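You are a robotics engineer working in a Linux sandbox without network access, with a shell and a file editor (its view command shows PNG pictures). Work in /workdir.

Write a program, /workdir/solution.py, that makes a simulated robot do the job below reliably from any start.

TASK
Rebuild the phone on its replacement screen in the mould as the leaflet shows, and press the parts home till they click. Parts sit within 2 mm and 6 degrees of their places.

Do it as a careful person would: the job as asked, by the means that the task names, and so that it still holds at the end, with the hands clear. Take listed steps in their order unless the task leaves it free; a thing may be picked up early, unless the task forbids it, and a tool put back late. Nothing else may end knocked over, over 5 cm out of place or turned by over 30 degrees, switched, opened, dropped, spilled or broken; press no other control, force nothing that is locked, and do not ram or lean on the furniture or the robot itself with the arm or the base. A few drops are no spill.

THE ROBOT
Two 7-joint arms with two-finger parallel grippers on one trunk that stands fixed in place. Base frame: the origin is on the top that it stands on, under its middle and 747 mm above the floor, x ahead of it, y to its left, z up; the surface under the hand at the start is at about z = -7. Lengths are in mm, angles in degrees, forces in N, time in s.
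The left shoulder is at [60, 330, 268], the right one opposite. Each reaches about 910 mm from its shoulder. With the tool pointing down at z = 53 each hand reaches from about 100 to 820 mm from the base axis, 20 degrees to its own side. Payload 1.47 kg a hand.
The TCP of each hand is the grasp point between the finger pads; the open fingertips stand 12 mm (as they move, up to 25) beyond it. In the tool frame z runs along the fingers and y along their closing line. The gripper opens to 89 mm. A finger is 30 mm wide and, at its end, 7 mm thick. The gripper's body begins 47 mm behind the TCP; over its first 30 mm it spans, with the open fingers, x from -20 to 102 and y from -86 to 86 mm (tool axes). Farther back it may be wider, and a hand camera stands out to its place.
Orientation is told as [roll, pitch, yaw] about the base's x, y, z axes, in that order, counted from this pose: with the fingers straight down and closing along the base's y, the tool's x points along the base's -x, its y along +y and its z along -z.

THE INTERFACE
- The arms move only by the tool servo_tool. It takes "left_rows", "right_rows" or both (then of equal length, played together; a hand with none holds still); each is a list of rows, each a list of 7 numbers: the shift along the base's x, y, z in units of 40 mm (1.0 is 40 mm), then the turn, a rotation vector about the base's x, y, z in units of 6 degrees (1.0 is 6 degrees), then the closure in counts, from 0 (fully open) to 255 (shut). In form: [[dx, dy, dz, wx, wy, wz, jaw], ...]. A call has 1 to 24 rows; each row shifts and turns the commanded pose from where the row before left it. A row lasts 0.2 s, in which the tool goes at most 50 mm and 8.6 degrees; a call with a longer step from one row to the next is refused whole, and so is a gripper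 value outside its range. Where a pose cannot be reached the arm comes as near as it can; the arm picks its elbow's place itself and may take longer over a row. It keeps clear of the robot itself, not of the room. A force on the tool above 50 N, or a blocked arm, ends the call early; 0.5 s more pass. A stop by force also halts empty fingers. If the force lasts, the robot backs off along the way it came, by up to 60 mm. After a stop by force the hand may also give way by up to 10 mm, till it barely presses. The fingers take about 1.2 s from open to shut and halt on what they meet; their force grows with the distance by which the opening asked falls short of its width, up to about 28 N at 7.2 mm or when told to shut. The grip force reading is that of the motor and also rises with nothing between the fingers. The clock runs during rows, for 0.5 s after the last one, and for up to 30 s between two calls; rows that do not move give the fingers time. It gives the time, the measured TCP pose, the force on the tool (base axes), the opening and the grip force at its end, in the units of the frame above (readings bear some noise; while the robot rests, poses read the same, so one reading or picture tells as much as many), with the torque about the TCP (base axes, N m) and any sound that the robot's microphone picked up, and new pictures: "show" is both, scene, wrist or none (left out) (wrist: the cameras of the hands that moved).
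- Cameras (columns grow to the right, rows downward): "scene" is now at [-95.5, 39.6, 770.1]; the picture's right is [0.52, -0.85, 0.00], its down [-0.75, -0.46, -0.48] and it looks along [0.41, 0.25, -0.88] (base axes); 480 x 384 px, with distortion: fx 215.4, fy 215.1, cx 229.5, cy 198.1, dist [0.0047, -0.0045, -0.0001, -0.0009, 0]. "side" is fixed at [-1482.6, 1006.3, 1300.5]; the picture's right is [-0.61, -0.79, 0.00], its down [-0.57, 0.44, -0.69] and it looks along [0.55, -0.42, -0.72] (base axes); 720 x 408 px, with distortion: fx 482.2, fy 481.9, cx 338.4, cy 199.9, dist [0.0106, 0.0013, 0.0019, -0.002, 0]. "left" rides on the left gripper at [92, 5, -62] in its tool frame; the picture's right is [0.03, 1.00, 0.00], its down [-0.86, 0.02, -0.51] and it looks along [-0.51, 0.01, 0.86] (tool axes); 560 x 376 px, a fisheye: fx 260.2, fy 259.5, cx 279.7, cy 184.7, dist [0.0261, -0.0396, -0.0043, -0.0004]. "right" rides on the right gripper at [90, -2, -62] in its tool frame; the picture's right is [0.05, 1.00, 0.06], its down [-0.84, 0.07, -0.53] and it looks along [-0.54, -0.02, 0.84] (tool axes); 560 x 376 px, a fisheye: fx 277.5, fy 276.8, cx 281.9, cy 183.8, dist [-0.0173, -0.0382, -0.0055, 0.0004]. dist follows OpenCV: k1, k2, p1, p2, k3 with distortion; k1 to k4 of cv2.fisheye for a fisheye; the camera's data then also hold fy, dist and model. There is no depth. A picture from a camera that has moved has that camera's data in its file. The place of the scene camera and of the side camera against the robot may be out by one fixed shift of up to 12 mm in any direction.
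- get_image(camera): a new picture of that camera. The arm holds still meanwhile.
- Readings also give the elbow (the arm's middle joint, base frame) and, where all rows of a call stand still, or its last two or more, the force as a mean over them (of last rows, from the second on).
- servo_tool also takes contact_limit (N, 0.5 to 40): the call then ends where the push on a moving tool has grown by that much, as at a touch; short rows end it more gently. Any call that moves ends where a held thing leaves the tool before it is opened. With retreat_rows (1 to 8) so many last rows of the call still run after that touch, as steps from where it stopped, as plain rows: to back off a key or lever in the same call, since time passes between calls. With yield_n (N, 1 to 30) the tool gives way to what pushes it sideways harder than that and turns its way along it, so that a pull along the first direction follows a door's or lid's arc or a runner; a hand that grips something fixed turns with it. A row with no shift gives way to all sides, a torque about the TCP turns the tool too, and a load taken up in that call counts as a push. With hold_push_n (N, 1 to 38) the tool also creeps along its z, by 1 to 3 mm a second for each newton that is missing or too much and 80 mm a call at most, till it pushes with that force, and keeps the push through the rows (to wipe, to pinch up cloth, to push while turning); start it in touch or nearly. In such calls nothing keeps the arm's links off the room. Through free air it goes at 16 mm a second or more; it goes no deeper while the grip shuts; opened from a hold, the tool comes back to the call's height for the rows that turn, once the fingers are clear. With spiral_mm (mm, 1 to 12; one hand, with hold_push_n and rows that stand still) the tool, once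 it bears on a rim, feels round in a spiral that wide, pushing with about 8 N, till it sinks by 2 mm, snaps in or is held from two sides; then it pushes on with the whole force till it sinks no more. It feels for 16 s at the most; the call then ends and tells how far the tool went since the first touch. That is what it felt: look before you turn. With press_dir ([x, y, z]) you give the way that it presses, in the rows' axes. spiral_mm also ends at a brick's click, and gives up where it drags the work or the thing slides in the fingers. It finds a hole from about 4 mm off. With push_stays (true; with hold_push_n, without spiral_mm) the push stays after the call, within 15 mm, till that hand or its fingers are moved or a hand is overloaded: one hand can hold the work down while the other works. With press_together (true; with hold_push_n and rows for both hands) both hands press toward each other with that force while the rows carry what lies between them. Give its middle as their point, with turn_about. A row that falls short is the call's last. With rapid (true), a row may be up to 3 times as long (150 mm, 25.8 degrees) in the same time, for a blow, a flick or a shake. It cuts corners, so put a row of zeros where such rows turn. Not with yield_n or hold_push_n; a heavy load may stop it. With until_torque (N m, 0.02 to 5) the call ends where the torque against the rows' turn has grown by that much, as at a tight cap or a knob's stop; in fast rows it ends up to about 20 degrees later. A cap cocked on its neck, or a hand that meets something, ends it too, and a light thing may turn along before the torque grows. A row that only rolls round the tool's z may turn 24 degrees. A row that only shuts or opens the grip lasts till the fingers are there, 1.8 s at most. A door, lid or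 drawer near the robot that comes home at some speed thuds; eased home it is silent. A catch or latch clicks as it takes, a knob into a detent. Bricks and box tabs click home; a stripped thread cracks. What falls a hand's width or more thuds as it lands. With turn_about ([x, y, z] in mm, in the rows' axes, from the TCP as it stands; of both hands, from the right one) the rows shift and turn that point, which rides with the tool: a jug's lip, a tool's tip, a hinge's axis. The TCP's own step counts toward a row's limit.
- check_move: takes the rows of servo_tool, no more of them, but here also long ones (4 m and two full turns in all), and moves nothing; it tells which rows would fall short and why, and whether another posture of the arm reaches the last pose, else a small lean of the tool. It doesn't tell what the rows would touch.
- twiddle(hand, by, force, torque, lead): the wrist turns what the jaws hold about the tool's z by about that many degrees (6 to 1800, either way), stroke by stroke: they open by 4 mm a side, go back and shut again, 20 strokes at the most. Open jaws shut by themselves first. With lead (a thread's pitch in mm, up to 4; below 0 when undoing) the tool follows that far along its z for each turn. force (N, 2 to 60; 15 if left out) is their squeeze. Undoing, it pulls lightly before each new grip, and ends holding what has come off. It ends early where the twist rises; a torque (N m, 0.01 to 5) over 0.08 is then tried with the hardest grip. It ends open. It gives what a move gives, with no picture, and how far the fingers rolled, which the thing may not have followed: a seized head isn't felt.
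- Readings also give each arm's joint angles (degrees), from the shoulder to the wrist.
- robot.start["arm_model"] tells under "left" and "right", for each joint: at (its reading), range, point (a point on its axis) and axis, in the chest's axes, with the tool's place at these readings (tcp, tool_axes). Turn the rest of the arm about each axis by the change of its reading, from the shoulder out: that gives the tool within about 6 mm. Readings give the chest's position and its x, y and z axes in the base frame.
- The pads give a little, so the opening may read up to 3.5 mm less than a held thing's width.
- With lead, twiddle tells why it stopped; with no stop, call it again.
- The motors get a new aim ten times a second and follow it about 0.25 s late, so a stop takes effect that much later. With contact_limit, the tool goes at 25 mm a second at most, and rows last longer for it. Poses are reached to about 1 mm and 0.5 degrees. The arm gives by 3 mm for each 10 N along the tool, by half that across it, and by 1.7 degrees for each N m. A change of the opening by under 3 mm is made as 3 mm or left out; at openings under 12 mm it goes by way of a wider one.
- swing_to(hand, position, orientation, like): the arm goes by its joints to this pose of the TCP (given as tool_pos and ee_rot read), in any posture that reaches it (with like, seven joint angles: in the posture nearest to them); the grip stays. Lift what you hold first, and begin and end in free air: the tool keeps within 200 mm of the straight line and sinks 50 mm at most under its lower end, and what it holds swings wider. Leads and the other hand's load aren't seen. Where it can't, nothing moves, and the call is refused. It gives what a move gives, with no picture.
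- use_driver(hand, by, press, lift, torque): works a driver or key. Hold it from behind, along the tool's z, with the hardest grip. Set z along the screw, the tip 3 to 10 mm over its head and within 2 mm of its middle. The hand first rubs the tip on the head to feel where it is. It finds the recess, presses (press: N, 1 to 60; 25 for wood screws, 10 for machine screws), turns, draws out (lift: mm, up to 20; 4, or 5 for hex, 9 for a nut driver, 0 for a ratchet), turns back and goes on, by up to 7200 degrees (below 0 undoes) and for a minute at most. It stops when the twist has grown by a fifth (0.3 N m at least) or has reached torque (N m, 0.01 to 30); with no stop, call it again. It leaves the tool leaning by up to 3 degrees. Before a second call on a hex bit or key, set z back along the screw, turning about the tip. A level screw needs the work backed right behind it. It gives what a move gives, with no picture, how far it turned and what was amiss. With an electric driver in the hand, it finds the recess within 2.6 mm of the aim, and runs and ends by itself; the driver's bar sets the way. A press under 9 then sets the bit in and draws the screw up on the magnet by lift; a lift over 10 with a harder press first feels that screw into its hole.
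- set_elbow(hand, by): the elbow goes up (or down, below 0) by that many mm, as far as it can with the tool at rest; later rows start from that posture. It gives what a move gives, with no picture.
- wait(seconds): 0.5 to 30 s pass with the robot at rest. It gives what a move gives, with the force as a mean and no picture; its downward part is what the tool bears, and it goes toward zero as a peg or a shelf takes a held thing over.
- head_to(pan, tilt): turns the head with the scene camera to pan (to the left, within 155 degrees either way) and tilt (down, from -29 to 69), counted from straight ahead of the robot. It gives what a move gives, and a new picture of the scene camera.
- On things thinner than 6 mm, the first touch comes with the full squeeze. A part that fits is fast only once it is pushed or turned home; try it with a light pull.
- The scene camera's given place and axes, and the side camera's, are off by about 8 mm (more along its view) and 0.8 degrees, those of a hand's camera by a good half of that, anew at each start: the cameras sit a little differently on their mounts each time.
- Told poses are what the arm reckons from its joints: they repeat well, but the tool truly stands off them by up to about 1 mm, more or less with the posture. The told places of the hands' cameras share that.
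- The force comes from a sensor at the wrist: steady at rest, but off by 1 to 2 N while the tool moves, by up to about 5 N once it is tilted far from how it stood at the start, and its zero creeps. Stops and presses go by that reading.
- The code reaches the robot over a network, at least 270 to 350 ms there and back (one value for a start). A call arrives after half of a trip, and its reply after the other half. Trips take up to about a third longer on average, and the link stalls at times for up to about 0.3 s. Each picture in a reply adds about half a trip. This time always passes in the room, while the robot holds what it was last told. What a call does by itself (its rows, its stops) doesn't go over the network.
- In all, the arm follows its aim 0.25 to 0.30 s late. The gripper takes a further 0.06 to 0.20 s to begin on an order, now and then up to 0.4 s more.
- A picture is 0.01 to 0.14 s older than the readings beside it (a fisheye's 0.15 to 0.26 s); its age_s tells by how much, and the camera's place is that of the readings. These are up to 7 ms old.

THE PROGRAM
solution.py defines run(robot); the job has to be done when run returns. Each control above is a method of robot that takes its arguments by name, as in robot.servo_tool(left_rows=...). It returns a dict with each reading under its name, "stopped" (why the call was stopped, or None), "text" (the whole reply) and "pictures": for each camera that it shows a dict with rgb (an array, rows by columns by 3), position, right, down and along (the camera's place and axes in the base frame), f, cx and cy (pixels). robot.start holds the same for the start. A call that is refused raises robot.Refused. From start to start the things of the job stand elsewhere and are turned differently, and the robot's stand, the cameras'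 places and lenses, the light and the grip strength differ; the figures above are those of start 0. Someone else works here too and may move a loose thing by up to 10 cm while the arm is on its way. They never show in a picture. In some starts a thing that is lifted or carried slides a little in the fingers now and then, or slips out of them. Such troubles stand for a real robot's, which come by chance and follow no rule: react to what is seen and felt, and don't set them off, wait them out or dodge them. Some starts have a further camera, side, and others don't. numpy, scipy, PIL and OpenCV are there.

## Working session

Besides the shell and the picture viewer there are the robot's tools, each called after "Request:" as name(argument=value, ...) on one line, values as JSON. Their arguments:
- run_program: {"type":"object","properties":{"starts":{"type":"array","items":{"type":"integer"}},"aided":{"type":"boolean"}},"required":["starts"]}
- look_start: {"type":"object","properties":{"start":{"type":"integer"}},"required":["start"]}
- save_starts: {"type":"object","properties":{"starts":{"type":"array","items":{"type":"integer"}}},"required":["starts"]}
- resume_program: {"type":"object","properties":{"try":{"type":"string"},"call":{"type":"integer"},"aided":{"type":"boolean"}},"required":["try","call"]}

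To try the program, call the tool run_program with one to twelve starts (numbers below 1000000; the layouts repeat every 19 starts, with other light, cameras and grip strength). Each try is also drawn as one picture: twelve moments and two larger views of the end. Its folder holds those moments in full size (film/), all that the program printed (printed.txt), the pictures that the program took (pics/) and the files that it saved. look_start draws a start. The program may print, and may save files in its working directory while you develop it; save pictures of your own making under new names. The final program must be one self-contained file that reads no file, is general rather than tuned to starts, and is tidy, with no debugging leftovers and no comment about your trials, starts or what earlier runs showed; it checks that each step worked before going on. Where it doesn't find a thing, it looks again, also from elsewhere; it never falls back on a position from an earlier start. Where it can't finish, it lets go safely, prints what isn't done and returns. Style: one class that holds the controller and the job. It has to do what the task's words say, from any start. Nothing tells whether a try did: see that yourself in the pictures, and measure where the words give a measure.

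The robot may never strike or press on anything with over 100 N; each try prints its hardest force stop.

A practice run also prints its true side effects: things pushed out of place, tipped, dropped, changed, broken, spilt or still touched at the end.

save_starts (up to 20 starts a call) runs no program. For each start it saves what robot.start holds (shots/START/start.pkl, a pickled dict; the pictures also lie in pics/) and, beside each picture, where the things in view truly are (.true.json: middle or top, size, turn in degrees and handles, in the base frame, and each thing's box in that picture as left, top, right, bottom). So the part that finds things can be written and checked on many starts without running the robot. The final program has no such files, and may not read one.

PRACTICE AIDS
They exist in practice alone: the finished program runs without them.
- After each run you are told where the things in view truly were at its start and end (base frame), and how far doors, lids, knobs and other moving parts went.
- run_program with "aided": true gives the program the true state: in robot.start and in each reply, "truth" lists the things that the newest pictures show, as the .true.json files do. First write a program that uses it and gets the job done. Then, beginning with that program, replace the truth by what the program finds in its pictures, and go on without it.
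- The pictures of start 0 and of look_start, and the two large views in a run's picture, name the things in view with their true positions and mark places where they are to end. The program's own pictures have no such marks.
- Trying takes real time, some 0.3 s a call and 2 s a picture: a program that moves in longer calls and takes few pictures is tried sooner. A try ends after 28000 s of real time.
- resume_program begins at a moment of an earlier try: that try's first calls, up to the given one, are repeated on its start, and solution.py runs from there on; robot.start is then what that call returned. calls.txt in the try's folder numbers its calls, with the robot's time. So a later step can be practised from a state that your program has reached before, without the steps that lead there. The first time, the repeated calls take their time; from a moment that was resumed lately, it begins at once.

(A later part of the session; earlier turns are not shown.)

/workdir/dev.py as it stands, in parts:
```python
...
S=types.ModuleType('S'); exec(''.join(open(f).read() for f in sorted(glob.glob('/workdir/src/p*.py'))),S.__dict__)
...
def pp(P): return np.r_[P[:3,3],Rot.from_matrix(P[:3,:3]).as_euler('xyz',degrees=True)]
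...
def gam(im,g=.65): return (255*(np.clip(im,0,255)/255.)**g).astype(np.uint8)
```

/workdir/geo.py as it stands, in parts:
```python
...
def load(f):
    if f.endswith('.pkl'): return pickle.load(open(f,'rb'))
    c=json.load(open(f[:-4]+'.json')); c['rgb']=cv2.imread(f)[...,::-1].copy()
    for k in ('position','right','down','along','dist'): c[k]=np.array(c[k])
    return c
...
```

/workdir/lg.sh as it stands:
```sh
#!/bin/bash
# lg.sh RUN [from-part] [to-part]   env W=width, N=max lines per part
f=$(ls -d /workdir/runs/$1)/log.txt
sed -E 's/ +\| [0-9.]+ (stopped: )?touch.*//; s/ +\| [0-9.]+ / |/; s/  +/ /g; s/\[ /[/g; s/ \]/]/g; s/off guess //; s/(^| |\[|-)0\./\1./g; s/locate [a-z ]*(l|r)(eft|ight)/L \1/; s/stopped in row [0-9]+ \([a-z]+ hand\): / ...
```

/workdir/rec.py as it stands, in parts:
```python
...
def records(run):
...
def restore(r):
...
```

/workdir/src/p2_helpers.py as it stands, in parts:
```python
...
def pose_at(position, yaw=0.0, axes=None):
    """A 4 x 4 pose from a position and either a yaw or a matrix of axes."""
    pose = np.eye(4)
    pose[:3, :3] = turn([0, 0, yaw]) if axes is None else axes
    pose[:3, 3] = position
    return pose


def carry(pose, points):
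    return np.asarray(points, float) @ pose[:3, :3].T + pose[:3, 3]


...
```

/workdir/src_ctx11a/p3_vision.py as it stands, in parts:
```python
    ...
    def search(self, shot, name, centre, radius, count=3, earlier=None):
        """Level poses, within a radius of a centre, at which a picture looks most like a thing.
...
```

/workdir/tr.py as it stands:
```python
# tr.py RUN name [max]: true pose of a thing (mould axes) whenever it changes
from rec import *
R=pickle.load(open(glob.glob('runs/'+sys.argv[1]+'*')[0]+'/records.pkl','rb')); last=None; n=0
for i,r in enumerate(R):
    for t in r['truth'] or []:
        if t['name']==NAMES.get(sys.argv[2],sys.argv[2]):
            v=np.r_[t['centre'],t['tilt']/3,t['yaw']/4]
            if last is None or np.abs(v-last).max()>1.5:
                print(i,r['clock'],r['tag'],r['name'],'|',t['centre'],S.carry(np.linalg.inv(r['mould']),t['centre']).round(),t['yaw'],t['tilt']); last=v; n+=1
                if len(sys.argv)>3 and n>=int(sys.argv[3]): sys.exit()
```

Request:
run_program(starts=[2003,2022,2041,2060,1034,2006,2025,1030], aided=true)

```text
start 2003: the program ran to its end; ended at 1232 s after 423 calls; force stops 2, the hardest at 50 N; side effects: none; picture: runs/055_start2003/film.png
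truly, at the start (base frame, mm): replacement screen middle [223.0, 601.0, 16.0], turned -1.0 degrees; small earpiece middle [144.0, 4.0, 16.0], turned 74.0 degrees; coin motor middle [144.0, -55.0, 16.0], turned 76.0 degrees; middle frame middle [220.0, 517.0, 17.0], turned -23.0 degrees; green main board middle [236.0, 28.0, 15.0], turned -103.0 degrees; square camera middle [239.0, -63.0, 17.0], turned -77.0 degrees; blue socket board middle [143.0, 126.0, 15.0], turned -74.0 degrees; black loudspeaker middle [144.0, 62.0, 16.0], turned 81.0 degrees; flat battery middle [241.0, 113.0, 16.0], turned 114.0 degrees; steel shield middle [239.0, -16.0, 15.0], turned 100.0 degrees; blue rear cover middle [231.0, 686.0, 14.0], turned 179.0 degrees; leaflet middle [464.0, 172.0, 142.0], turned -100.0 degrees; shell rest middle [227.0, 603.0, 7.0], turned -93.0 degrees; component rest middle [190.0, 37.0, 7.0], turned -89.0 degrees
truly, at the end (base frame, mm): replacement screen middle [197.0, 283.0, 21.0], turned -92.0 degrees; small earpiece middle [195.0, 233.0, 25.0], turned 88.0 degrees; coin motor middle [179.0, 329.0, 25.0], turned 107.0 degrees; middle frame middle [197.0, 283.0, 24.0], turned -92.0 degrees; green main board middle [196.0, 244.0, 25.0], turned -93.0 degrees; square camera middle [211.0, 234.0, 26.0], turned -89.0 degrees; blue socket board middle [204.0, 328.0, 25.0], turned -91.0 degrees; black loudspeaker middle [145.0, 62.0, 16.0], turned 81.0 degrees; flat battery middle [242.0, 113.0, 16.0], turned 113.0 degrees; steel shield middle [240.0, -16.0, 15.0], turned 100.0 degrees; blue rear cover middle [231.0, 686.0, 14.0], turned 179.0 degrees; leaflet middle [464.0, 172.0, 142.0], turned -100.0 degrees
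Stopped: lab end. Not done: loudspeaker, battery, shield, cover.
END 1231.6 7

start 2022: the program ran to its end; ended at 1326 s after 435 calls; force stops 3, the hardest at 122 N; side effects: none; picture: runs/055_start2022/film.png
truly, at the start (base frame, mm): replacement screen middle [223.0, 601.0, 16.0], turned -1.0 degrees; small earpiece middle [144.0, 4.0, 16.0], turned 74.0 degrees; coin motor middle [144.0, -55.0, 16.0], turned 76.0 degrees; middle frame middle [220.0, 517.0, 17.0], turned -23.0 degrees; green main board middle [236.0, 28.0, 15.0], turned -103.0 degrees; square camera middle [239.0, -63.0, 17.0], turned -77.0 degrees; blue socket board middle [143.0, 126.0, 15.0], turned -74.0 degrees; black loudspeaker middle [144.0, 62.0, 16.0], turned 81.0 degrees; flat battery middle [241.0, 113.0, 16.0], turned 114.0 degrees; steel shield middle [239.0, -16.0, 15.0], turned 100.0 degrees; blue rear cover middle [231.0, 686.0, 14.0], turned 179.0 degrees; leaflet middle [464.0, 172.0, 142.0], turned -100.0 degrees; component rest middle [190.0, 37.0, 7.0], turned -89.0 degrees; shell rest middle [227.0, 603.0, 7.0], turned -93.0 degrees
truly, at the end (base frame, mm): replacement screen middle [197.0, 283.0, 21.0], turned -92.0 degrees; small earpiece middle [195.0, 233.0, 25.0], turned -92.0 degrees; coin motor middle [179.0, 329.0, 25.0], turned 52.0 degrees; middle frame middle [197.0, 283.0, 24.0], turned -92.0 degrees; green main board middle [196.0, 245.0, 25.0], turned -92.0 degrees; square camera middle [211.0, 234.0, 26.0], turned 90.0 degrees; blue socket board middle [204.0, 328.0, 25.0], turned -92.0 degrees; black loudspeaker middle [145.0, 62.0, 16.0], turned 81.0 degrees; flat battery middle [241.0, 113.0, 16.0], turned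 114.0 degrees; steel shield middle [240.0, -16.0, 15.0], turned 100.0 degrees; blue rear cover middle [231.0, 686.0, 14.0], turned 179.0 degrees; leaflet middle [464.0, 172.0, 142.0], turned -100.0 degrees
Stopped: lab end. Not done: loudspeaker, battery, shield, cover.
END 1326.1 7

start 2041: the program ran to its end; ended at 1038 s after 344 calls; force stops 0; side effects: none; picture: runs/055_start2041/film.png
truly, at the start (base frame, mm): replacement screen middle [223.0, 601.0, 16.0], turned -1.0 degrees; small earpiece middle [144.0, 4.0, 16.0], turned 74.0 degrees; coin motor middle [144.0, -55.0, 16.0], turned 76.0 degrees; middle frame middle [220.0, 517.0, 17.0], turned -23.0 degrees; green main board middle [236.0, 28.0, 15.0], turned -103.0 degrees; square camera middle [239.0, -63.0, 17.0], turned -77.0 degrees; blue socket board middle [143.0, 126.0, 15.0], turned -74.0 degrees; black loudspeaker middle [144.0, 62.0, 16.0], turned 81.0 degrees; flat battery middle [241.0, 113.0, 16.0], turned 114.0 degrees; steel shield middle [239.0, -16.0, 15.0], turned 100.0 degrees; blue rear cover middle [231.0, 686.0, 14.0], turned 179.0 degrees; leaflet middle [464.0, 172.0, 142.0], turned -100.0 degrees; shell rest middle [227.0, 603.0, 7.0], turned -93.0 degrees; component rest middle [190.0, 37.0, 7.0], turned -89.0 degrees
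truly, at the end (base frame, mm): replacement screen middle [197.0, 283.0, 21.0], turned -92.0 degrees; small earpiece middle [195.0, 233.0, 25.0], turned 88.0 degrees; coin motor middle [179.0, 328.0, 25.0], turned 66.0 degrees; middle frame middle [197.0, 283.0, 24.0], turned -92.0 degrees; green main board middle [196.0, 244.0, 25.0], turned -91.0 degrees; square camera middle [211.0, 234.0, 26.0], turned -91.0 degrees; blue socket board middle [204.0, 328.0, 25.0], turned -90.0 degrees; black loudspeaker middle [145.0, 62.0, 16.0], turned 81.0 degrees; flat battery middle [241.0, 113.0, 16.0], turned 114.0 degrees; steel shield middle [240.0, -16.0, 15.0], turned 100.0 degrees; blue rear cover middle [231.0, 686.0, 14.0], turned 179.0 degrees; leaflet middle [464.0, 172.0, 142.0], turned -100.0 degrees
Stopped: lab end. Not done: loudspeaker, battery, shield, cover.
END 1037.5 7

start 2060: the program ran to its end; ended at 1225 s after 405 calls; force stops 1, the hardest at 50 N; side effects: none; picture: runs/055_start2060/film.png
truly, at the start (base frame, mm): replacement screen middle [223.0, 601.0, 16.0], turned -1.0 degrees; small earpiece middle [144.0, 4.0, 16.0], turned 74.0 degrees; coin motor middle [144.0, -55.0, 16.0], turned 76.0 degrees; middle frame middle [220.0, 517.0, 17.0], turned -23.0 degrees; green main board middle [236.0, 28.0, 15.0], turned -103.0 degrees; square camera middle [239.0, -63.0, 17.0], turned -77.0 degrees; blue socket board middle [143.0, 126.0, 15.0], turned -74.0 degrees; black loudspeaker middle [144.0, 62.0, 16.0], turned 81.0 degrees; flat battery middle [241.0, 113.0, 16.0], turned 114.0 degrees; steel shield middle [239.0, -16.0, 15.0], turned 100.0 degrees; blue rear cover middle [231.0, 686.0, 14.0],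 turned 179.0 degrees; leaflet middle [464.0, 172.0, 142.0], turned -100.0 degrees; shell rest middle [227.0, 603.0, 7.0], turned -93.0 degrees; component rest middle [190.0, 37.0, 7.0], turned -89.0 degrees
truly, at the end (base frame, mm): replacement screen middle [197.0, 283.0, 21.0], turned -92.0 degrees; small earpiece middle [195.0, 233.0, 25.0], turned -92.0 degrees; coin motor middle [179.0, 329.0, 25.0], turned 73.0 degrees; middle frame middle [197.0, 283.0, 24.0], turned -92.0 degrees; green main board middle [196.0, 244.0, 25.0], turned -92.0 degrees; square camera middle [211.0, 234.0, 26.0], turned -93.0 degrees; blue socket board middle [204.0, 328.0, 25.0], turned -93.0 degrees; black loudspeaker middle [145.0, 62.0, 16.0], turned 80.0 degrees; flat battery middle [242.0, 113.0, 16.0], turned 113.0 degrees; steel shield middle [240.0, -16.0, 15.0], turned 100.0 degrees; blue rear cover middle [231.0, 686.0, 14.0], turned 179.0 degrees; leaflet middle [464.0, 172.0, 142.0], turned -100.0 degrees
Stopped: lab end. Not done: loudspeaker, battery, shield, cover.
END 1224.4 7

start 1034: the program ran to its end; ended at 1345 s after 479 calls; force stops 3, the hardest at 50 N; side effects: none; picture: runs/055_start1034/film.png
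truly, at the start (base frame, mm): replacement screen middle [223.0, 601.0, 16.0], turned -1.0 degrees; small earpiece middle [144.0, 4.0, 16.0], turned 74.0 degrees; coin motor middle [144.0, -55.0, 16.0], turned 76.0 degrees; middle frame middle [220.0, 517.0, 17.0], turned -23.0 degrees; green main board middle [236.0, 28.0, 15.0], turned -103.0 degrees; square camera middle [239.0, -63.0, 17.0], turned -77.0 degrees; blue socket board middle [143.0, 126.0, 15.0], turned -74.0 degrees; black loudspeaker middle [144.0, 62.0, 16.0], turned 81.0 degrees; flat battery middle [241.0, 113.0, 16.0], turned 114.0 degrees; steel shield middle [239.0, -16.0, 15.0], turned 100.0 degrees; blue rear cover middle [231.0, 686.0, 14.0], turned 179.0 degrees; leaflet middle [464.0, 172.0, 142.0], turned -100.0 degrees; component rest middle [190.0, 37.0, 7.0], turned -89.0 degrees; shell rest middle [227.0, 603.0, 7.0], turned -93.0 degrees
truly, at the end (base frame, mm): replacement screen middle [197.0, 283.0, 21.0], turned -92.0 degrees; small earpiece middle [195.0, 233.0, 25.0], turned -94.0 degrees; coin motor middle [179.0, 328.0, 25.0], turned 68.0 degrees; middle frame middle [197.0, 283.0, 24.0], turned -92.0 degrees; green main board middle [196.0, 244.0, 26.0], turned -91.0 degrees; square camera middle [211.0, 234.0, 26.0], turned -92.0 degrees; blue socket board middle [204.0, 328.0, 25.0], turned -91.0 degrees; black loudspeaker middle [144.0, 62.0, 16.0], turned 81.0 degrees; flat battery middle [241.0, 113.0, 16.0], turned 114.0 degrees; steel shield middle [240.0, -16.0, 15.0], turned 100.0 degrees; blue rear cover middle [231.0, 686.0, 14.0], turned 179.0 degrees; leaflet middle [464.0, 172.0, 142.0], turned -100.0 degrees
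Stopped: lab end. Not done: loudspeaker, battery, shield, cover.
END 1345.0 7

start 2006: the program ran to its end; ended at 1830 s after 669 calls; force stops 1, the hardest at 50 N; side effects: none; picture: runs/055_start2006/film.png
truly, at the start (base frame, mm): replacement screen middle [253.0, 457.0, 9.0], turned 7.0 degrees; middle frame middle [250.0, 540.0, 9.0], turned 2.0 degrees; green main board middle [225.0, 28.0, 8.0], turned -97.0 degrees; square camera middle [195.0, -68.0, 10.0], turned -106.0 degrees; blue socket board middle [161.0, 100.0, 8.0], turned 48.0 degrees; black loudspeaker middle [180.0, 157.0, 9.0], turned 94.0 degrees; flat battery middle [260.0, 117.0, 9.0], turned 65.0 degrees; steel shield middle [215.0, -17.0, 8.0], turned 59.0 degrees; blue rear cover middle [240.0, 636.0, 6.0], turned 8.0 degrees; leaflet middle [492.0, 313.0, 125.0], turned -85.0 degrees; component rest middle [190.0, 51.0, 0.0], turned -109.0 degrees; shell rest middle [247.0, 542.0, 0.0], turned -84.0 degrees
truly, at the end (base frame, mm): replacement screen middle [231.0, 312.0, 16.0], turned -89.0 degrees; small earpiece middle [232.0, 260.0, 20.0], turned -90.0 degrees; middle frame middle [231.0, 312.0, 19.0], turned -89.0 degrees; green main board middle [232.0, 271.0, 20.0], turned -90.0 degrees; square camera middle [248.0, 261.0, 21.0], turned 4.0 degrees; blue socket board middle [236.0, 364.0, 21.0], turned -89.0 degrees; black loudspeaker middle [180.0, 157.0, 9.0], turned 94.0 degrees; flat battery middle [260.0, 118.0, 9.0], turned 65.0 degrees; steel shield middle [215.0, -17.0, 8.0], turned 59.0 degrees; blue rear cover middle [240.0, 636.0, 6.0], turned 8.0 degrees; leaflet middle [492.0, 313.0, 125.0], turned -85.0 degrees
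Trying again: the fingers missed the socket board.
Trying again: the fingers missed the socket board.
Trying again: the fingers missed the socket board.
Trying again: something is in the way of the socket board.
Trying again: the fingers missed the socket board.
Trying again: something is in the way of the socket board.
Trying again: the fingers missed the socket board.
Trying again: something is in the way of the socket board.
Trying again: the fingers missed the socket board.
Trying again: something is in the way of the socket board.
Trying again: the fingers missed the socket board.
Trying again: something is in the way of the socket board.
Trying again: the fingers missed the socket board.
Trying again: something is in the way of the socket board.
Trying again: the fingers missed the socket board.
Trying again: something is in the way of the socket board.
Trying again: the fingers missed the socket board.
Trying again: something is in the way of the socket board.
Trying again: the fingers missed the socket board.
Trying again: something is in the way of the socket board.
Trying again: the fingers missed the socket board.
Trying again: something is in the way of the socket board.
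Stopped: the socket board would not go home. Not done: socket board, motor, loudspeaker, battery, shield, cover.
END 1830.3 5

start 2025: the program ran to its end; ended at 1103 s after 363 calls; force stops 0; side effects: none; picture: runs/055_start2025/film.png
truly, at the start (base frame, mm): replacement screen middle [253.0, 456.0, 9.0], turned 7.0 degrees; middle frame middle [250.0, 540.0, 9.0], turned 2.0 degrees; green main board middle [225.0, 28.0, 8.0], turned -97.0 degrees; square camera middle [195.0, -68.0, 10.0], turned -106.0 degrees; blue socket board middle [161.0, 99.0, 8.0], turned 48.0 degrees; black loudspeaker middle [181.0, 157.0, 9.0], turned 94.0 degrees; flat battery middle [260.0, 117.0, 9.0], turned 65.0 degrees; steel shield middle [215.0, -17.0, 8.0], turned 59.0 degrees; blue rear cover middle [241.0, 636.0, 6.0], turned 8.0 degrees; shell rest middle [247.0, 542.0, 0.0], turned -84.0 degrees; leaflet middle [493.0, 313.0, 125.0], turned -85.0 degrees; component rest middle [190.0, 51.0, 0.0], turned -109.0 degrees
truly, at the end (base frame, mm): replacement screen middle [231.0, 312.0, 16.0], turned -89.0 degrees; small earpiece middle [232.0, 259.0, 20.0], turned -90.0 degrees; coin motor middle [211.0, 358.0, 20.0], turned -144.0 degrees; middle frame middle [231.0, 312.0, 19.0], turned -89.0 degrees; green main board middle [232.0, 271.0, 20.0], turned -89.0 degrees; square camera middle [249.0, 261.0, 21.0], turned -89.0 degrees; blue socket board middle [237.0, 359.0, 20.0], turned -88.0 degrees; black loudspeaker middle [181.0, 157.0, 9.0], turned 94.0 degrees; flat battery middle [260.0, 117.0, 9.0], turned 65.0 degrees; steel shield middle [215.0, -17.0, 8.0], turned 59.0 degrees; blue rear cover middle [241.0, 636.0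, 6.0], turned 8.0 degrees; leaflet middle [493.0, 313.0, 125.0], turned -85.0 degrees
Trying again: the camera did not get to the mould.
Stopped: lab end. Not done: loudspeaker, battery, shield, cover.
END 1102.7 7

start 1030: the program ran to its end; ended at 968 s after 324 calls; force stops 0; side effects: none; picture: runs/055_start1030/film.png
truly, at the start (base frame, mm): replacement screen middle [232.0, 170.0, 10.0], turned -33.0 degrees; small earpiece middle [253.0, -349.0, 11.0], turned -68.0 degrees; coin motor middle [357.0, -380.0, 12.0], turned -81.0 degrees; middle frame middle [281.0, 247.0, 11.0], turned 148.0 degrees; green main board middle [321.0, -297.0, 11.0], turned -79.0 degrees; square camera middle [275.0, -398.0, 12.0], turned -78.0 degrees; blue socket board middle [226.0, -289.0, 11.0], turned -89.0 degrees; black loudspeaker middle [209.0, -240.0, 11.0], turned 90.0 degrees; flat battery middle [286.0, -211.0, 12.0], turned -72.0 degrees; steel shield middle [334.0, -332.0, 11.0], turned -68.0 degrees; blue rear cover middle [325.0, 328.0, 8.0], turned 157.0 degrees; leaflet middle [560.0, 37.0, 124.0], turned -87.0 degrees; component rest middle [280.0, -303.0, 3.0], turned -68.0 degrees; shell rest middle [278.0, 246.0, 2.0], turned -121.0 degrees; battery carton middle [550.0, 370.0, 95.0], turned -87.0 degrees; battery carton middle [550.0, 380.0, 55.0], turned -93.0 degrees
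truly, at the end (base frame, mm): replacement screen middle [251.0, -29.0, 18.0], turned -84.0 degrees; middle frame middle [251.0, -29.0, 21.0], turned -84.0 degrees; green main board middle [256.0, -69.0, 22.0], turned -82.0 degrees; blue socket board middle [252.0, 19.0, 22.0], turned -84.0 degrees; black loudspeaker middle [209.0, -240.0, 11.0], turned 90.0 degrees; flat battery middle [286.0, -211.0, 12.0], turned -72.0 degrees; steel shield middle [332.0, -327.0, 8.0], turned -68.0 degrees; blue rear cover middle [325.0, 328.0, 8.0], turned 157.0 degrees; battery carton middle [550.0, 370.0, 95.0], turned -87.0 degrees
Stopped: lab end. Not done: loudspeaker, battery, shield, cover.
END 968.2 7
```

```bash
cd /workdir; for s in 2003 2022 2060 1034 2006; do echo "## $s"; W=200 ./lg.sh 055_start$s | grep -n "^==\|passed its limit" | grep -B1 passed | cut -c1-170; done; echo; W=200 ./lg.sh 055_start2022 | grep -B12 -A6 "122 N"
```

```text
## 2003
16:== frame 325.5
30: |the force on the tool passed its limit at 50 N
--
48:== camera 634.3
58: rest ('right',0) 1.2 touch 10 .98 |the force on the tool passed its limit at 50 N
## 2022
37:== camera 539.5
48: rest ('right',0) 1.2 touch 10 1.11 |the force on the tool passed its limit at 50 N
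62: rest ('right',0) 1.2 touch 10 .81 |the force on the tool passed its limit at 52 N
74: |the force on the tool passed its limit at 122 N
## 2060
43:== camera 597.3
53: rest ('right',0) 1.2 touch 10 .83 |the force on the tool passed its limit at 50 N
## 1034
40:== camera 573.0
48: |the force on the tool passed its limit at 50 N
59: rest ('right',0) 1.2 touch 10 1.36 |the force on the tool passed its limit at 50 N
68: |the force on the tool passed its limit at 50 N
## 2006
49:== camera 631.5
57: |the force on the tool passed its limit at 50 N

 rest ('right',0) 1.2 touch 10 .81 |the force on the tool passed its limit at 52 N
pressed [-. -2. 2.] [-4.3 -1.13 -3.39] False
 wiggled False
 L r {0: .42,90: .22,180: .39} 17 [-5.2 -15. -4.7 . . -16.7] z -.05
 sighting 0 1.06 [277. 179. 6.] 0
 L r {0: .92,90: .08,180: .62} 6 [.7 -.1 -4.9 . . -1.6] z -20.25
 way right (1,180,-9,0,0,0,5.3,4) 4.2 risk .0 r 558 586
 ll .8 1.0 [-.06 .09 -.01] grip True [.08 -.27 .36] 10.1 10.5 [.7 .8 -.6] lifted 10.5 [.2 -.1 -.3]
 held .73 .49 [.14 .73 -.05 . . .04] put 0 False [-.05 .11 .25] fall 4.9
 L r {0: .63,90: .18,180: -.14} 18 [-.3 1. -1.2 -. -. -4.4] z 3.24
 offset [.28 .77 .06 -. -.01 -4.2]
 rest ('right',0) 1.2 touch 10 .75 |heard: snap
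 |the force on the tool passed its limit at 122 N
pressed [-. 2. 2.] [-.03 3.77 -1.15] True
 L r {0: .74,90: .15,180: .23} 18 [-.7 -.4 .9 -. -. -178.9] z 4.05
 offset [-.25 .56 .87 -. -.01 -3.3]
== earpiece 972.9
 L r {0: .93} 2 [.3 .7 1.1 . -. 4.8] z -7.16
 way right (0,0,0,0,3,0,4.3,10) 5.5 risk 1.0 r 345 578
```

```bash
cd /workdir && N=34 W=170 ./lg.sh 055_start2006 socket motor; python3 tr.py 055_start2006 "socket board"; python3 tr.py 055_start1030 shield; N=5 W=170 ./lg.sh 055_start1030 main camera
```

```text
== socket board 918.6
 L l {0: .9} 2 [.1 1.2 -1.4 . . 3.3] z -7.88
 way left (0,0,0,0,0,0,9.6,8) 5.7 risk .0 r 251 181
 ll .9 1.0 [.63 .18 -.19] grip False [.11 -.55 -.62] 35.2 35.0 [. .1 -.3] lifted 35.0 [-.1 -.1 -.2]
 held .73 .87 [2.12 .3 .04 . . -.39] put 0 False [.12 -.09 .38] fall 10.1
 L l {0: .86,180: .39} 4 [-3.7 -.2 .2 .7 6. .3] z 4.44
 offset [-3.89 .7 1.14 .66 6. .06]
 rest ('left',2) 1.5 touch 12 -.06 slid [.7 4.2 -.1] [.6 4. .6 .] [1. .5 .7]
 L l {0: .86,180: .21} 4 [-3.8 .7 -.1 .8 6.3 .1] z 4.25
 offset [-3.94 .52 .94 .79 6.34 .2]
 rest ('left',2) 1.5 touch 12 .09 slid [.6 4.9 -.2] [.2 5.1 .8 -.4] [1. .3 1.1]
 L l {0: .86,180: .39} 4 [-4.1 .7 . .4 6.3 .2] z 4.3
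 offset [-4.05 .46 .99 .42 6.38 .23]
 rest ('left',2) 1.5 touch 12 -.08 slid [.6 5.7 -.2] [.6 5.7 .5 -.3] [.9 .8 1.3]
 L l {0: .86,180: .21} 4 [-4.2 .4 .3 .8 6.6 -.1] z 4.53
 offset [-4.15 .48 1.23 .79 6.63 -.19]
 rest ('left',2) 1.5 touch 12 .1 slid [.7 6.6 .2] [.6 6.5 . .5] [.5 .7 1.3]
 L l {0: .86,180: .31} 4 [-4.2 .2 -.1 .6 6.5 -.2] z 4.23
 offset [-4.34 .4 .93 .61 6.53 -.21]
 rest ('left',2) 1.5 touch 12 .26 slid [.6 6.8 .2] [1.1 6.8 -.1 -.] [.7 .8 .9]
 L l {0: .86,180: .18} 4 [-4.4 .4 .2 1. 6.6 .] z 4.44
 offset [-4.38 .47 1.14 .95 6.66 -.05]
 rest ('left',2) 1.5 touch 12 .04 slid [.7 6.8 .1] [1.1 6.4 -.1 .] [.2 1. 1.1]
 L l {0: .86,180: .37} 4 [-4.4 .2 . .7 7.3 -.2] z 4.28
 offset [-4.61 .36 .98 .69 7.3 -.18]
 rest ('left',2) 1.5 touch 12 -.17 slid [.5 7. .2] [-.2 7.5 .3 -.] [.6 . 1.3]
 L l {0: .86,180: -.15} 4 [-5. .6 . 1.1 7.3 -.4] z 4.36
 offset [-4.91 .47 1.06 1.07 7.32 -.37]
 way left (1,180,0,0,-9,0,6.7,9) 19.5 risk 12.8 r 182 182
 ll .79 1.0 [-.28 -.19 .09] grip True [.68 -.77 4.53] 17.4 14.8 [.4 -.2 -.7] lifted .0 [-.3 .2 -.3]
TA: the fingers missed the socket board.
 L l {0: .85,180: .36} 6 [-.5 -.2 .1 .8 7.8 .1] z 4.49
 offset [-4.96 .42 1.19 .82 7.79 -.31]
 way left (1,180,-9,0,-9,0,6.2,9) 21.6 risk 12.8 r 186 185
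0 57.5 cal mould | [161.0, 100.0, 8.0] [211. -72.  -6.] 48.0 0
43 984.5 held socket board | [236.0, 358.0, 33.0] [-47.   6.  18.] -89.0 8
44 1000.1 locate socket board | [236.0, 363.0, 21.0] [-52.   6.   6.] -89.0 7
0 54.6 cal mould | [334.0, -332.0, 11.0] [309.  49.  -6.] -68.0 0
42 916.3 held motor | [332.0, -327.0, 8.0] [305.  48. -10.] -68.0 39
== main board 440.4
 L l {0: .88} 2 [.1 .3 -1.4 -. -. -4.7] z -8.29
 way left (0,180,0,0,0,0,5.7,0) 3.2 risk .0 r 665 432
 ll .88 1.0 [-.25 -. .2] grip False [-.37 .42 .1] 52.0 52.0 [. .6 .7] lifted 52.0 [. .6 -.1]
 held .77 .92 [-1.19 -.2 .29 -. . -.19] put 0 True [.05 -.17 -.15] fall 5.9
```

```bash
cd /workdir && cat > u74.py <<'E'
import re,glob,sys,collections
D=collections.defaultdict(lambda: collections.defaultdict(list))
for f in sorted(glob.glob('runs/0[45]*/log.txt')):
    t=open(f).read(); L=int(re.search(r'start(\d+)',f).group(1))%19
    for m in re.finditer(r'== ([a-z ]+) \d.*?(?=\n== |\Z)',t,re.S):
        for k in re.finditer(r'touch (\d+) (\S+) ((?:(?!touch \d|slid).)*?)pressed \[([^\]]*)\] \[([^\]]*)\] (\w+)((?:(?!locate).)*)',m.group(0),re.S):
            F=float(k.group(4).split()[2]); stop='passed' in k.group(3)
            D[m.group(1)][L].append((int(k.group(1)),('!' if stop else '%d'%F)+('' if k.group(6)=='True' else 'w' if 'snap' in k.group(7) else 'F')))
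for n in sys.argv[1:]:
    print(n,' | '.join('L%d%s: %s'%(L,' t%d'%v[0][0] if v[0][0] else '',' '.join(x[1] for x in v[:14])) for L,v in sorted(D[n].items())))
E
python3 u74.py camera frame "main board" "socket board" loudspeaker battery shield cover; for s in 2041 2060 2003; do N=40 W=150 ./lg.sh 055_start$s camera ear | grep "offset\|rest \|pressed\|wigg" | tr '\n' ' ' | sed "s/rest ('right',//g; s/the force on the tool passed its limit//g; s/offset/\n/g"; echo; done
```

```text
camera L0: 16 15 | L3: 7 11 8 | L4: 7 0 0 | L5: 9 | L6: 19 15 7 | L7: 8 13 | L8 t10: !F 37F 29 39F !F 37F 38F !F 37F 29 !F 26 !F !F | L9: 11 | L10: 6 6 | L11 t4: 43 38w 37F 31 24 | L13 t3: 8 13 | L14: 12 | L15: 24 | L16: 15 | L17: 14 7 | L18: 9
frame L0: 30 29 | L3: 29 28 23 | L4: ! 23 ! 23 | L5: 25 25 | L6: 20 20 20 | L7: 29 25 | L8 t19: 22 23 21 23 28 30 31 27 22 ! 27 29 28 | L9: 26 | L10: 29 28 | L11 t12: 17 18 23 29 23 28 | L13 t16: 28 30 | L14: 32 | L15: 27 28 | L16: 17 | L17 t1: 27 27 | L18: 26 27 30
main board L0: 32 15 | L3: 18 20 24 | L4: 18 26 38w | L5: 24 | L6: 14 20 10 | L7: 24 18 | L8 t17: 18 18 13 17 28 18 19 | L9: 19 | L10: 25 29 | L11 t12: 23 18 23 19 | L13 t11: ! 18 | L14: 22 | L15: 23 | L16: 17 | L17: 34 25 | L18: 24 22 25
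socket board L0: 15 13 | L3: 27 19 | L4: 21 21 20 | L5: 24 | L6: 14 17 24 | L7: 17 27 | L8 t21: 26 26 13 19 19 25 | L9: 22 | L10: 15 17 | L11 t12: 17 23 25 | L13 t19: 25 27 | L14: 24 | L15: 21 | L16: 24 | L17: 24 11 | L18: 23 24
loudspeaker L0: 20 19 | L3: 16 26 | L4: 20 | L6: 22 21 15 | L7: 14 26 | L8 t21: 12 | L9: 15 | L10: 23 | L11 t12: 12 14 | L13 t19: 30 28 | L14: 24 | L15: 25 | L16: 24 | L17 t1: 21 18 | L18: 16 21
battery L0: 19 | L3: 13 18 | L4: 7 | L6: 13 15 | L7: 16 ! | L8 t20: 15 | L9: 12 | L10: 13 | L11 t12: 14 18 | L13 t15: 13 16 | L14: 13 | L15: 17 37F 14 | L16: 12 | L17 t1: 17 13 | L18: 20
shield L0: 16 13 | L3: 6 7 7 | L4: 11 | L6: 10 11 7 | L7: 14 5 | L9: 12 | L10: 7 | L11 t12: 12 9 | L13 t10: 11 | L14: 8 | L15: 9 | L16: 6 | L17: 8 9 | L18: 11 10
cover L0: 21 | L3: 14 13 | L4: 16 | L6: 11 21 | L7: 22 22 | L9: 16 | L10: 23 | L11 t12: 28 27 | L13 t16: 25 | L14: 14 | L15: 16 | L16: 20 | L17: 21 16 | L18: 17
 
 [-.03 .19 2.41 . .01 -3.91]  0) 1.1 touch 10 1.13 |heard: snap pressed [-2. . 25.] [-.47 .19 -2.17] True  
 [-.16 .08 1. . .01 -3.97] 
 
 [-.28 .31 1.45 . . -6.52]  5) .0 touch 25 -.29 slid [1.7 . -.] [1.9 .4 -.4 -.] [-.2 . 2.5]  
 [.38 .47 1.07 . . -3.76]  0) 1.2 touch 10 .83 | at 50 N pressed [-1. -1. 4.] [-.82 .17 -.27] False  wiggled False  
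 [-.22 .62 1.73 . . -.]  4) -.9 touch 25 -.38 slid [-2. . .] [-2. -.1 -.4 .] [-.1 . 1.8]  
 [-.02 .47 1.47 4.84 2.06 -6.24]  4) -1.0 touch 25 -.15 slid [-3.3 . .] [-2.3 -.1 -.7 -.2] [1.3 -.9 3.1]  
 [-.03 .06 1.61 . . -3.35]  0) 1.2 touch 10 .9 |heard: snap pressed [-. . 14.] [.46 .32 -1.2] True  
 [-.14 .34 .53 . -. -5.69] 
 
 [-.27 .21 2.43 . . -5.7]  0) 1.1 touch 9 -1.34 slid [.6 -1.3 5.6] [.3 -2.2 .7 5.4] [.4 -.2 3.]  
 [-.4 .59 1.72 . . 2.96]  0) 1.2 touch 10 .98 | at 50 N pressed [-. -. 4.] [-.02 .04 .68] False  wiggled False  
 [-.38 .52 1.88 . .01 .43]  4) -.2 touch 25 -.42 slid [-1.9 -. .] [-1.8 .1 -.4 .] [.7 .9 .8]  
 [-.24 -.07 2.48 . .01 -9.03]  0) 1.1 touch 9 -1.11 slid [.8 -1.7 8.9] [.8 -2.1 .8 8.8] [.5 .2 2.6]  
 [-.42 .26 2.65 . .01 -2.22]  0) 1.2 touch 10 1.16 |heard: snap pressed [-. -1. 26.] [1.31 -.86 -1.84] True  
 [-.56 .07 2.19 . .01 8.29] 
```

```bash
cd /workdir && cat > u75.py <<'E'
import re,glob,sys,numpy as np
for f in sorted(glob.glob('runs/0[45]*/log.txt')):
    if int(f[5:8])<44: continue
    t=open(f).read()
    for m in re.finditer(r'== ([a-z ]+) \d.*?(?=\n== |\Z)',t,re.S):
        if m.group(1)=='camera': continue
        P=m.group(0).split('  offset ')[1:]; o=[]
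        for a,b in zip(P,P[1:]):
            k=re.search(r"rest \('\w+', (\d)\).*?touch (\d+) (\S+) .*?slid \[([^\]]*)\] \[([^\]]*)\] \[([^\]]*)\]",a,re.S)
            if not k or ' way ' in a: continue
            A,B=[np.array(x[1:x.index(']')].split(),float) for x in (a,b)]; d=np.hypot(*A[:2]); u=-A[:2]/d
            o.append('%s t%s d%.1f tilt%.0f moved %.1f yaw %.0f>%.0f F%s'%('W' if int(k.group(1))>3 else 'T',k.group(2),d,np.hypot(*A[3:5]),(B-A)[:2]@u,A[5],B[5],k.group(6).split()[2]))
        if o: print(f[5:-8].replace('_start','/'),m.group(1)[:6],'; '.join(o[:3]))
E
python3 u75.py; N=8 W=170 ./lg.sh 055_start1030 motor
```

```text
046/113 main b T t0 d2.4 tilt0 moved 2.2 yaw -0>1 F1.7
046/117 main b T t0 d0.4 tilt0 moved 0.9 yaw 7>-0 F2.
046/121 socket T t0 d0.6 tilt0 moved 0.4 yaw -8>-8 F3.3; T t0 d0.4 tilt0 moved 0.4 yaw -8>-2 F3.5
046/130 loudsp T t0 d0.2 tilt0 moved 0.3 yaw -6>1 F4.1
048/113 main b T t0 d2.3 tilt0 moved 2.6 yaw -1>-1 F2.8
050/1002 socket T t0 d0.2 tilt0 moved -0.1 yaw 10>7 F0.3; T t0 d0.5 tilt0 moved 0.5 yaw 7>-0 F2.6
050/1002 loudsp T t0 d2.6 tilt0 moved 3.1 yaw -0>-1 F2.9
050/1005 motor T t8 d1.7 tilt0 moved 0.3 yaw -0>-0 F2.8; T t8 d1.3 tilt0 moved 0.1 yaw -0>0 F3.; T t8 d1.3 tilt0 moved -0.2 yaw 0>-0 F2.1
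052/1020 loudsp T t19 d0.5 tilt0 moved 0.1 yaw 6>-0 F2.6
052/1034 loudsp T t21 d0.7 tilt0 moved 0.7 yaw 6>-1 F4.8
052/1035 earpie W t25 d0.9 tilt0 moved 1.1 yaw 8>-0 F0.8
053/1020 socket T t19 d1.2 tilt0 moved 0.5 yaw -0>0 F2.6
053/1020 motor T t25 d1.3 tilt0 moved 0.7 yaw 0>-0 F2.8; T t25 d1.5 tilt0 moved 0.8 yaw -0>-0 F3.2; T t25 d1.4 tilt0 moved -0.1 yaw -0>-0 F2.6
053/1020 shield T t10 d0.1 tilt0 moved 0.0 yaw -7>1 F2.9
053/1020 motor T t25 d1.6 tilt0 moved 0.3 yaw 0>-0 F3.1; T t25 d1.4 tilt0 moved 0.5 yaw -0>0 F3.; W t27 d1.7 tilt0 moved 1.4 yaw 0>0 F1.3
053/1020 cover T t16 d0.7 tilt1 moved 0.4 yaw 1>1 F4.
053/1034 frame T t19 d1.0 tilt0 moved 0.1 yaw 0>0 F4.6; T t19 d0.9 tilt0 moved 0.3 yaw 0>0 F5.3
054/2003 frame T t19 d0.9 tilt0 moved -0.3 yaw 1>0 F3.3; T t20 d1.3 tilt0 moved 0.6 yaw 0>0 F4.5
054/2041 frame T t19 d1.2 tilt0 moved -0.1 yaw 0>0 F4.2; T t19 d1.3 tilt0 moved 0.6 yaw 0>0 F5.5
054/2060 frame T t19 d1.0 tilt0 moved 0.3 yaw 1>0 F5.
054/2079 frame T t19 d1.3 tilt0 moved -0.0 yaw 0>0 F4.8; T t19 d1.5 tilt0 moved 0.7 yaw 0>0 F5.8
055/1034 frame T t19 d1.0 tilt0 moved 0.4 yaw 1>0 F4.5
055/2003 frame T t19 d1.0 tilt0 moved 0.0 yaw 0>0 F3.7; T t19 d1.1 tilt0 moved 0.4 yaw 0>0 F4.2
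055/2003 main b T t17 d0.6 tilt0 moved 0.9 yaw 5>-1 F2.7
055/2006 main b T t12 d1.0 tilt0 moved 0.4 yaw -6>-5 F3.7; T t12 d0.8 tilt0 moved 0.6 yaw -5>-5 F3.6; T t12 d0.2 tilt0 moved -0.4 yaw -5>-4 F3.5
055/2006 socket T t12 d4.0 tilt6 moved -0.0 yaw 0>0 F0.7; T t12 d4.0 tilt6 moved -0.1 yaw 0>0 F1.1; T t12 d4.1 tilt6 moved -0.1 yaw 0>-0 F1.3
055/2025 socket T t12 d1.0 tilt0 moved 0.6 yaw 1>1 F2.3
055/2041 frame T t19 d1.0 tilt0 moved 0.3 yaw 0>0 F4.2
055/2060 frame T t19 d1.4 tilt0 moved 0.4 yaw 0>0 F5.; T t19 d1.0 tilt0 moved 0.2 yaw 0>0 F5.2
055/2060 socket T t20 d0.9 tilt0 moved 0.6 yaw 4>-1 F3.6
== motor 871.4
 L r {0: .93} 2 [.2 -.1 -.8 . -. 2.2] z -7.96
 way right (0,180,0,210,0,0,4.4,0) 2.2 risk .0 r 306 388
 ll .92 1.0 [.02 -.1 .] grip False [-.16 -.02 -.82] 9.9 9.5 [1.2 1.1 .1] lifted 9.5 [.5 .3 .3]
 held .7 .68 [-.02 -1.03 .01 . -. .01] put 0 False [-.05 -.22 .55] fall 5.2
 L r {0: .9,90: -.47,180: -.14} 6 [.5 -.1 -1.4 -. -. -7.1] z 3.1
 offset [.64 -.03 -.24 -.01 . -.07]
 rest ('right',2) .0 touch 0 .61 pressed [. -2. 10.] [-.3 .05 .41] False
```

```bash
cd /workdir && cat > u76.py <<'E'
import re,glob,sys,numpy as np,collections
D=collections.defaultdict(list)
for f in sorted(glob.glob('runs/0[45]*/log.txt')):
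    if int(f[5:8])<42 or f[5:8] in('045','048','051','047'): continue
    t=open(f).read()
    for m in re.finditer(r'== ([a-z ]+) \d.*?(?=\n== |\Z)',t,re.S):
        k=re.search(r"held (\S+) (\S+) \[([^\]]*)\](?:(?!held).)*?fall (\S+)(?:(?!held).)*?offset \[([^\]]*)\]",m.group(0),re.S)
        if k and float(k.group(1))>.55: D[m.group(1)].append(np.r_[np.array(k.group(3).split(),float)[:2],np.array(k.group(5).split(),float)[:2],float(k.group(4))])
for n,v in D.items():
    v=np.array(v); o=[]
    for a in (0,1):
        s=np.polyfit(v[:,a],v[:,2+a],1)
        o.append('corr %.2f+-%.2f land %.2f+-%.2f slope %.2f'%(v[:,a].mean(),v[:,a].std(),v[:,2+a].mean(),v[:,2+a].std(),s[0]))
    big=v[np.abs(v[:,0])>1.3]
    print(n[:6],len(v),' | '.join(o),big[:,[0,2]].round(1).tolist()[:8] if n not in('camera','motor','earpiece') else '')
E
python3 u76.py; python3 - <<'E'
from rec import *
R=pickle.load(open('runs/055_start1030/records.pkl','rb'))
r=[r for r in R if r['tag']=='pre' and r['name']=='motor'][0]; T={t['name']:t for t in r['truth']}; tool=r['shots'][0]['tool']
s=T['steel shield']; P=S.pose_at(s['centre'],s['yaw']); print(s, S.carry(np.linalg.inv(tool),S.carry(P,[[x,y,0] for x in(-9,9) for y in(-25,25)])).round())
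for i in range(38,44): print(i,R[i]['tag'],R[i]['name'],[(t['name'][:9],t['centre'],t['tilt']) for t in R[i]['truth'] if t['name'] in('steel shield','component rest')])
E
```

```text
screen 59 corr -0.17+-0.46 land 0.17+-0.22 slope -0.13 | corr -0.03+-0.26 land -0.03+-0.25 slope -0.28 [[-1.4, 0.2]]
frame 58 corr 0.01+-0.44 land -0.06+-0.21 slope -0.02 | corr -0.04+-0.27 land -0.30+-0.44 slope -0.52 []
main b 49 corr 0.01+-0.66 land 0.06+-0.22 slope -0.07 | corr -0.25+-0.29 land 0.00+-0.47 slope -0.86 [[1.4, -0.2], [1.4, 0.1], [-1.7, -0.2]]
camera 40 corr 0.11+-0.70 land -0.15+-0.29 slope 0.07 | corr 0.02+-0.07 land 0.16+-0.48 slope 1.45 
earpie 37 corr -0.01+-0.08 land 0.07+-0.32 slope 0.18 | corr 0.03+-0.78 land 0.03+-0.67 slope -0.43 
socket 47 corr -0.00+-0.60 land -0.05+-0.66 slope -0.42 | corr 0.16+-0.29 land 0.47+-0.29 slope 0.04 [[-1.6, -0.3], [-1.3, -0.2], [2.1, -3.9]]
motor 29 corr 0.03+-0.06 land 0.26+-0.34 slope 0.18 | corr -0.22+-0.87 land 0.20+-0.67 slope -0.25 
loudsp 31 corr 0.02+-0.55 land -0.03+-0.57 slope -0.22 | corr 0.02+-0.55 land 0.01+-0.54 slope -0.36 [[-1.3, 0.5], [1.3, -0.2]]
shield 16 corr 0.59+-0.75 land -0.29+-0.23 slope -0.12 | corr -0.05+-0.23 land 0.11+-0.23 slope 0.13 [[1.9, -0.4], [2.0, -0.4], [1.6, -0.5]]
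cover 22 corr -0.34+-0.49 land 0.38+-0.64 slope -0.11 | corr 0.03+-0.12 land -0.06+-0.35 slope 0.09 [[-1.6, 0.6]]
batter 26 corr 0.09+-0.47 land -0.05+-0.22 slope -0.06 | corr 0.02+-0.22 land 0.12+-0.24 slope -0.09 []
{'name': 'steel shield', 'centre': [334.0, -332.0, 11.0], 'size': [19.0, 51.0, 2.0], 'yaw': -68.0, 'tilt': 0, 'foot_top_z': [10.0, 12.0]} [[ 73.  17. -43.]
 [ 65. -33. -43.]
 [ 56.  20. -43.]
 [ 47. -30. -43.]]
38 locate socket board [('steel shi', [334.0, -332.0, 11.0], 0), ('component', [280.0, -303.0, 3.0], 0)]
39 locate socket board [('steel shi', [334.0, -332.0, 11.0], 0), ('component', [280.0, -303.0, 3.0], 0)]
40 locate motor [('steel shi', [334.0, -332.0, 11.0], 0), ('component', [280.0, -303.0, 3.0], 0)]
41 pre motor [('steel shi', [334.0, -332.0, 11.0], 0), ('component', [280.0, -303.0, 3.0], 0)]
42 held motor [('steel shi', [332.0, -327.0, 8.0], 39), ('component', [280.0, -303.0, 3.0], 0)]
43 locate motor [('steel shi', [332.0, -327.0, 8.0], 39), ('component', [280.0, -303.0, 3.0], 0)]
```

```bash
cd /workdir && python3 - <<'E'
from rec import *
R=records('055_start1030'); ims=[]
for i,k in((40,0),(41,0)):
    B,shots=restore(R[i]); ims.append(gam(shots[k].lens['rgb'][...,::-1],.8))
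cv2.imwrite('v/a.png',np.hstack(ims))
t=R[41]['shots'][0]['tool']; print(pp(t),R[41]['clock'],R[42]['clock'])
E
awk '$2>885 && $2<920' runs/055_start1030/calls.txt | tr '\n' ';'
```

```text
[ 360.4 -386.5   54.1    0.    -0.1  122. ] 898.7 916.3
292 890.2 s servo_tool;293 891.5 s servo_tool;294 893.4 s check_move;295 895.6 s servo_tool;296 898.7 s servo_tool;297 901.2 s servo_tool;298 904.0 s servo_tool;299 905.5 s servo_tool;300 907.2 s servo_tool;301 908.8 s servo_tool;302 914.5 s servo_tool;303 916.3 s servo_tool;304 918.0 s servo_tool;
```

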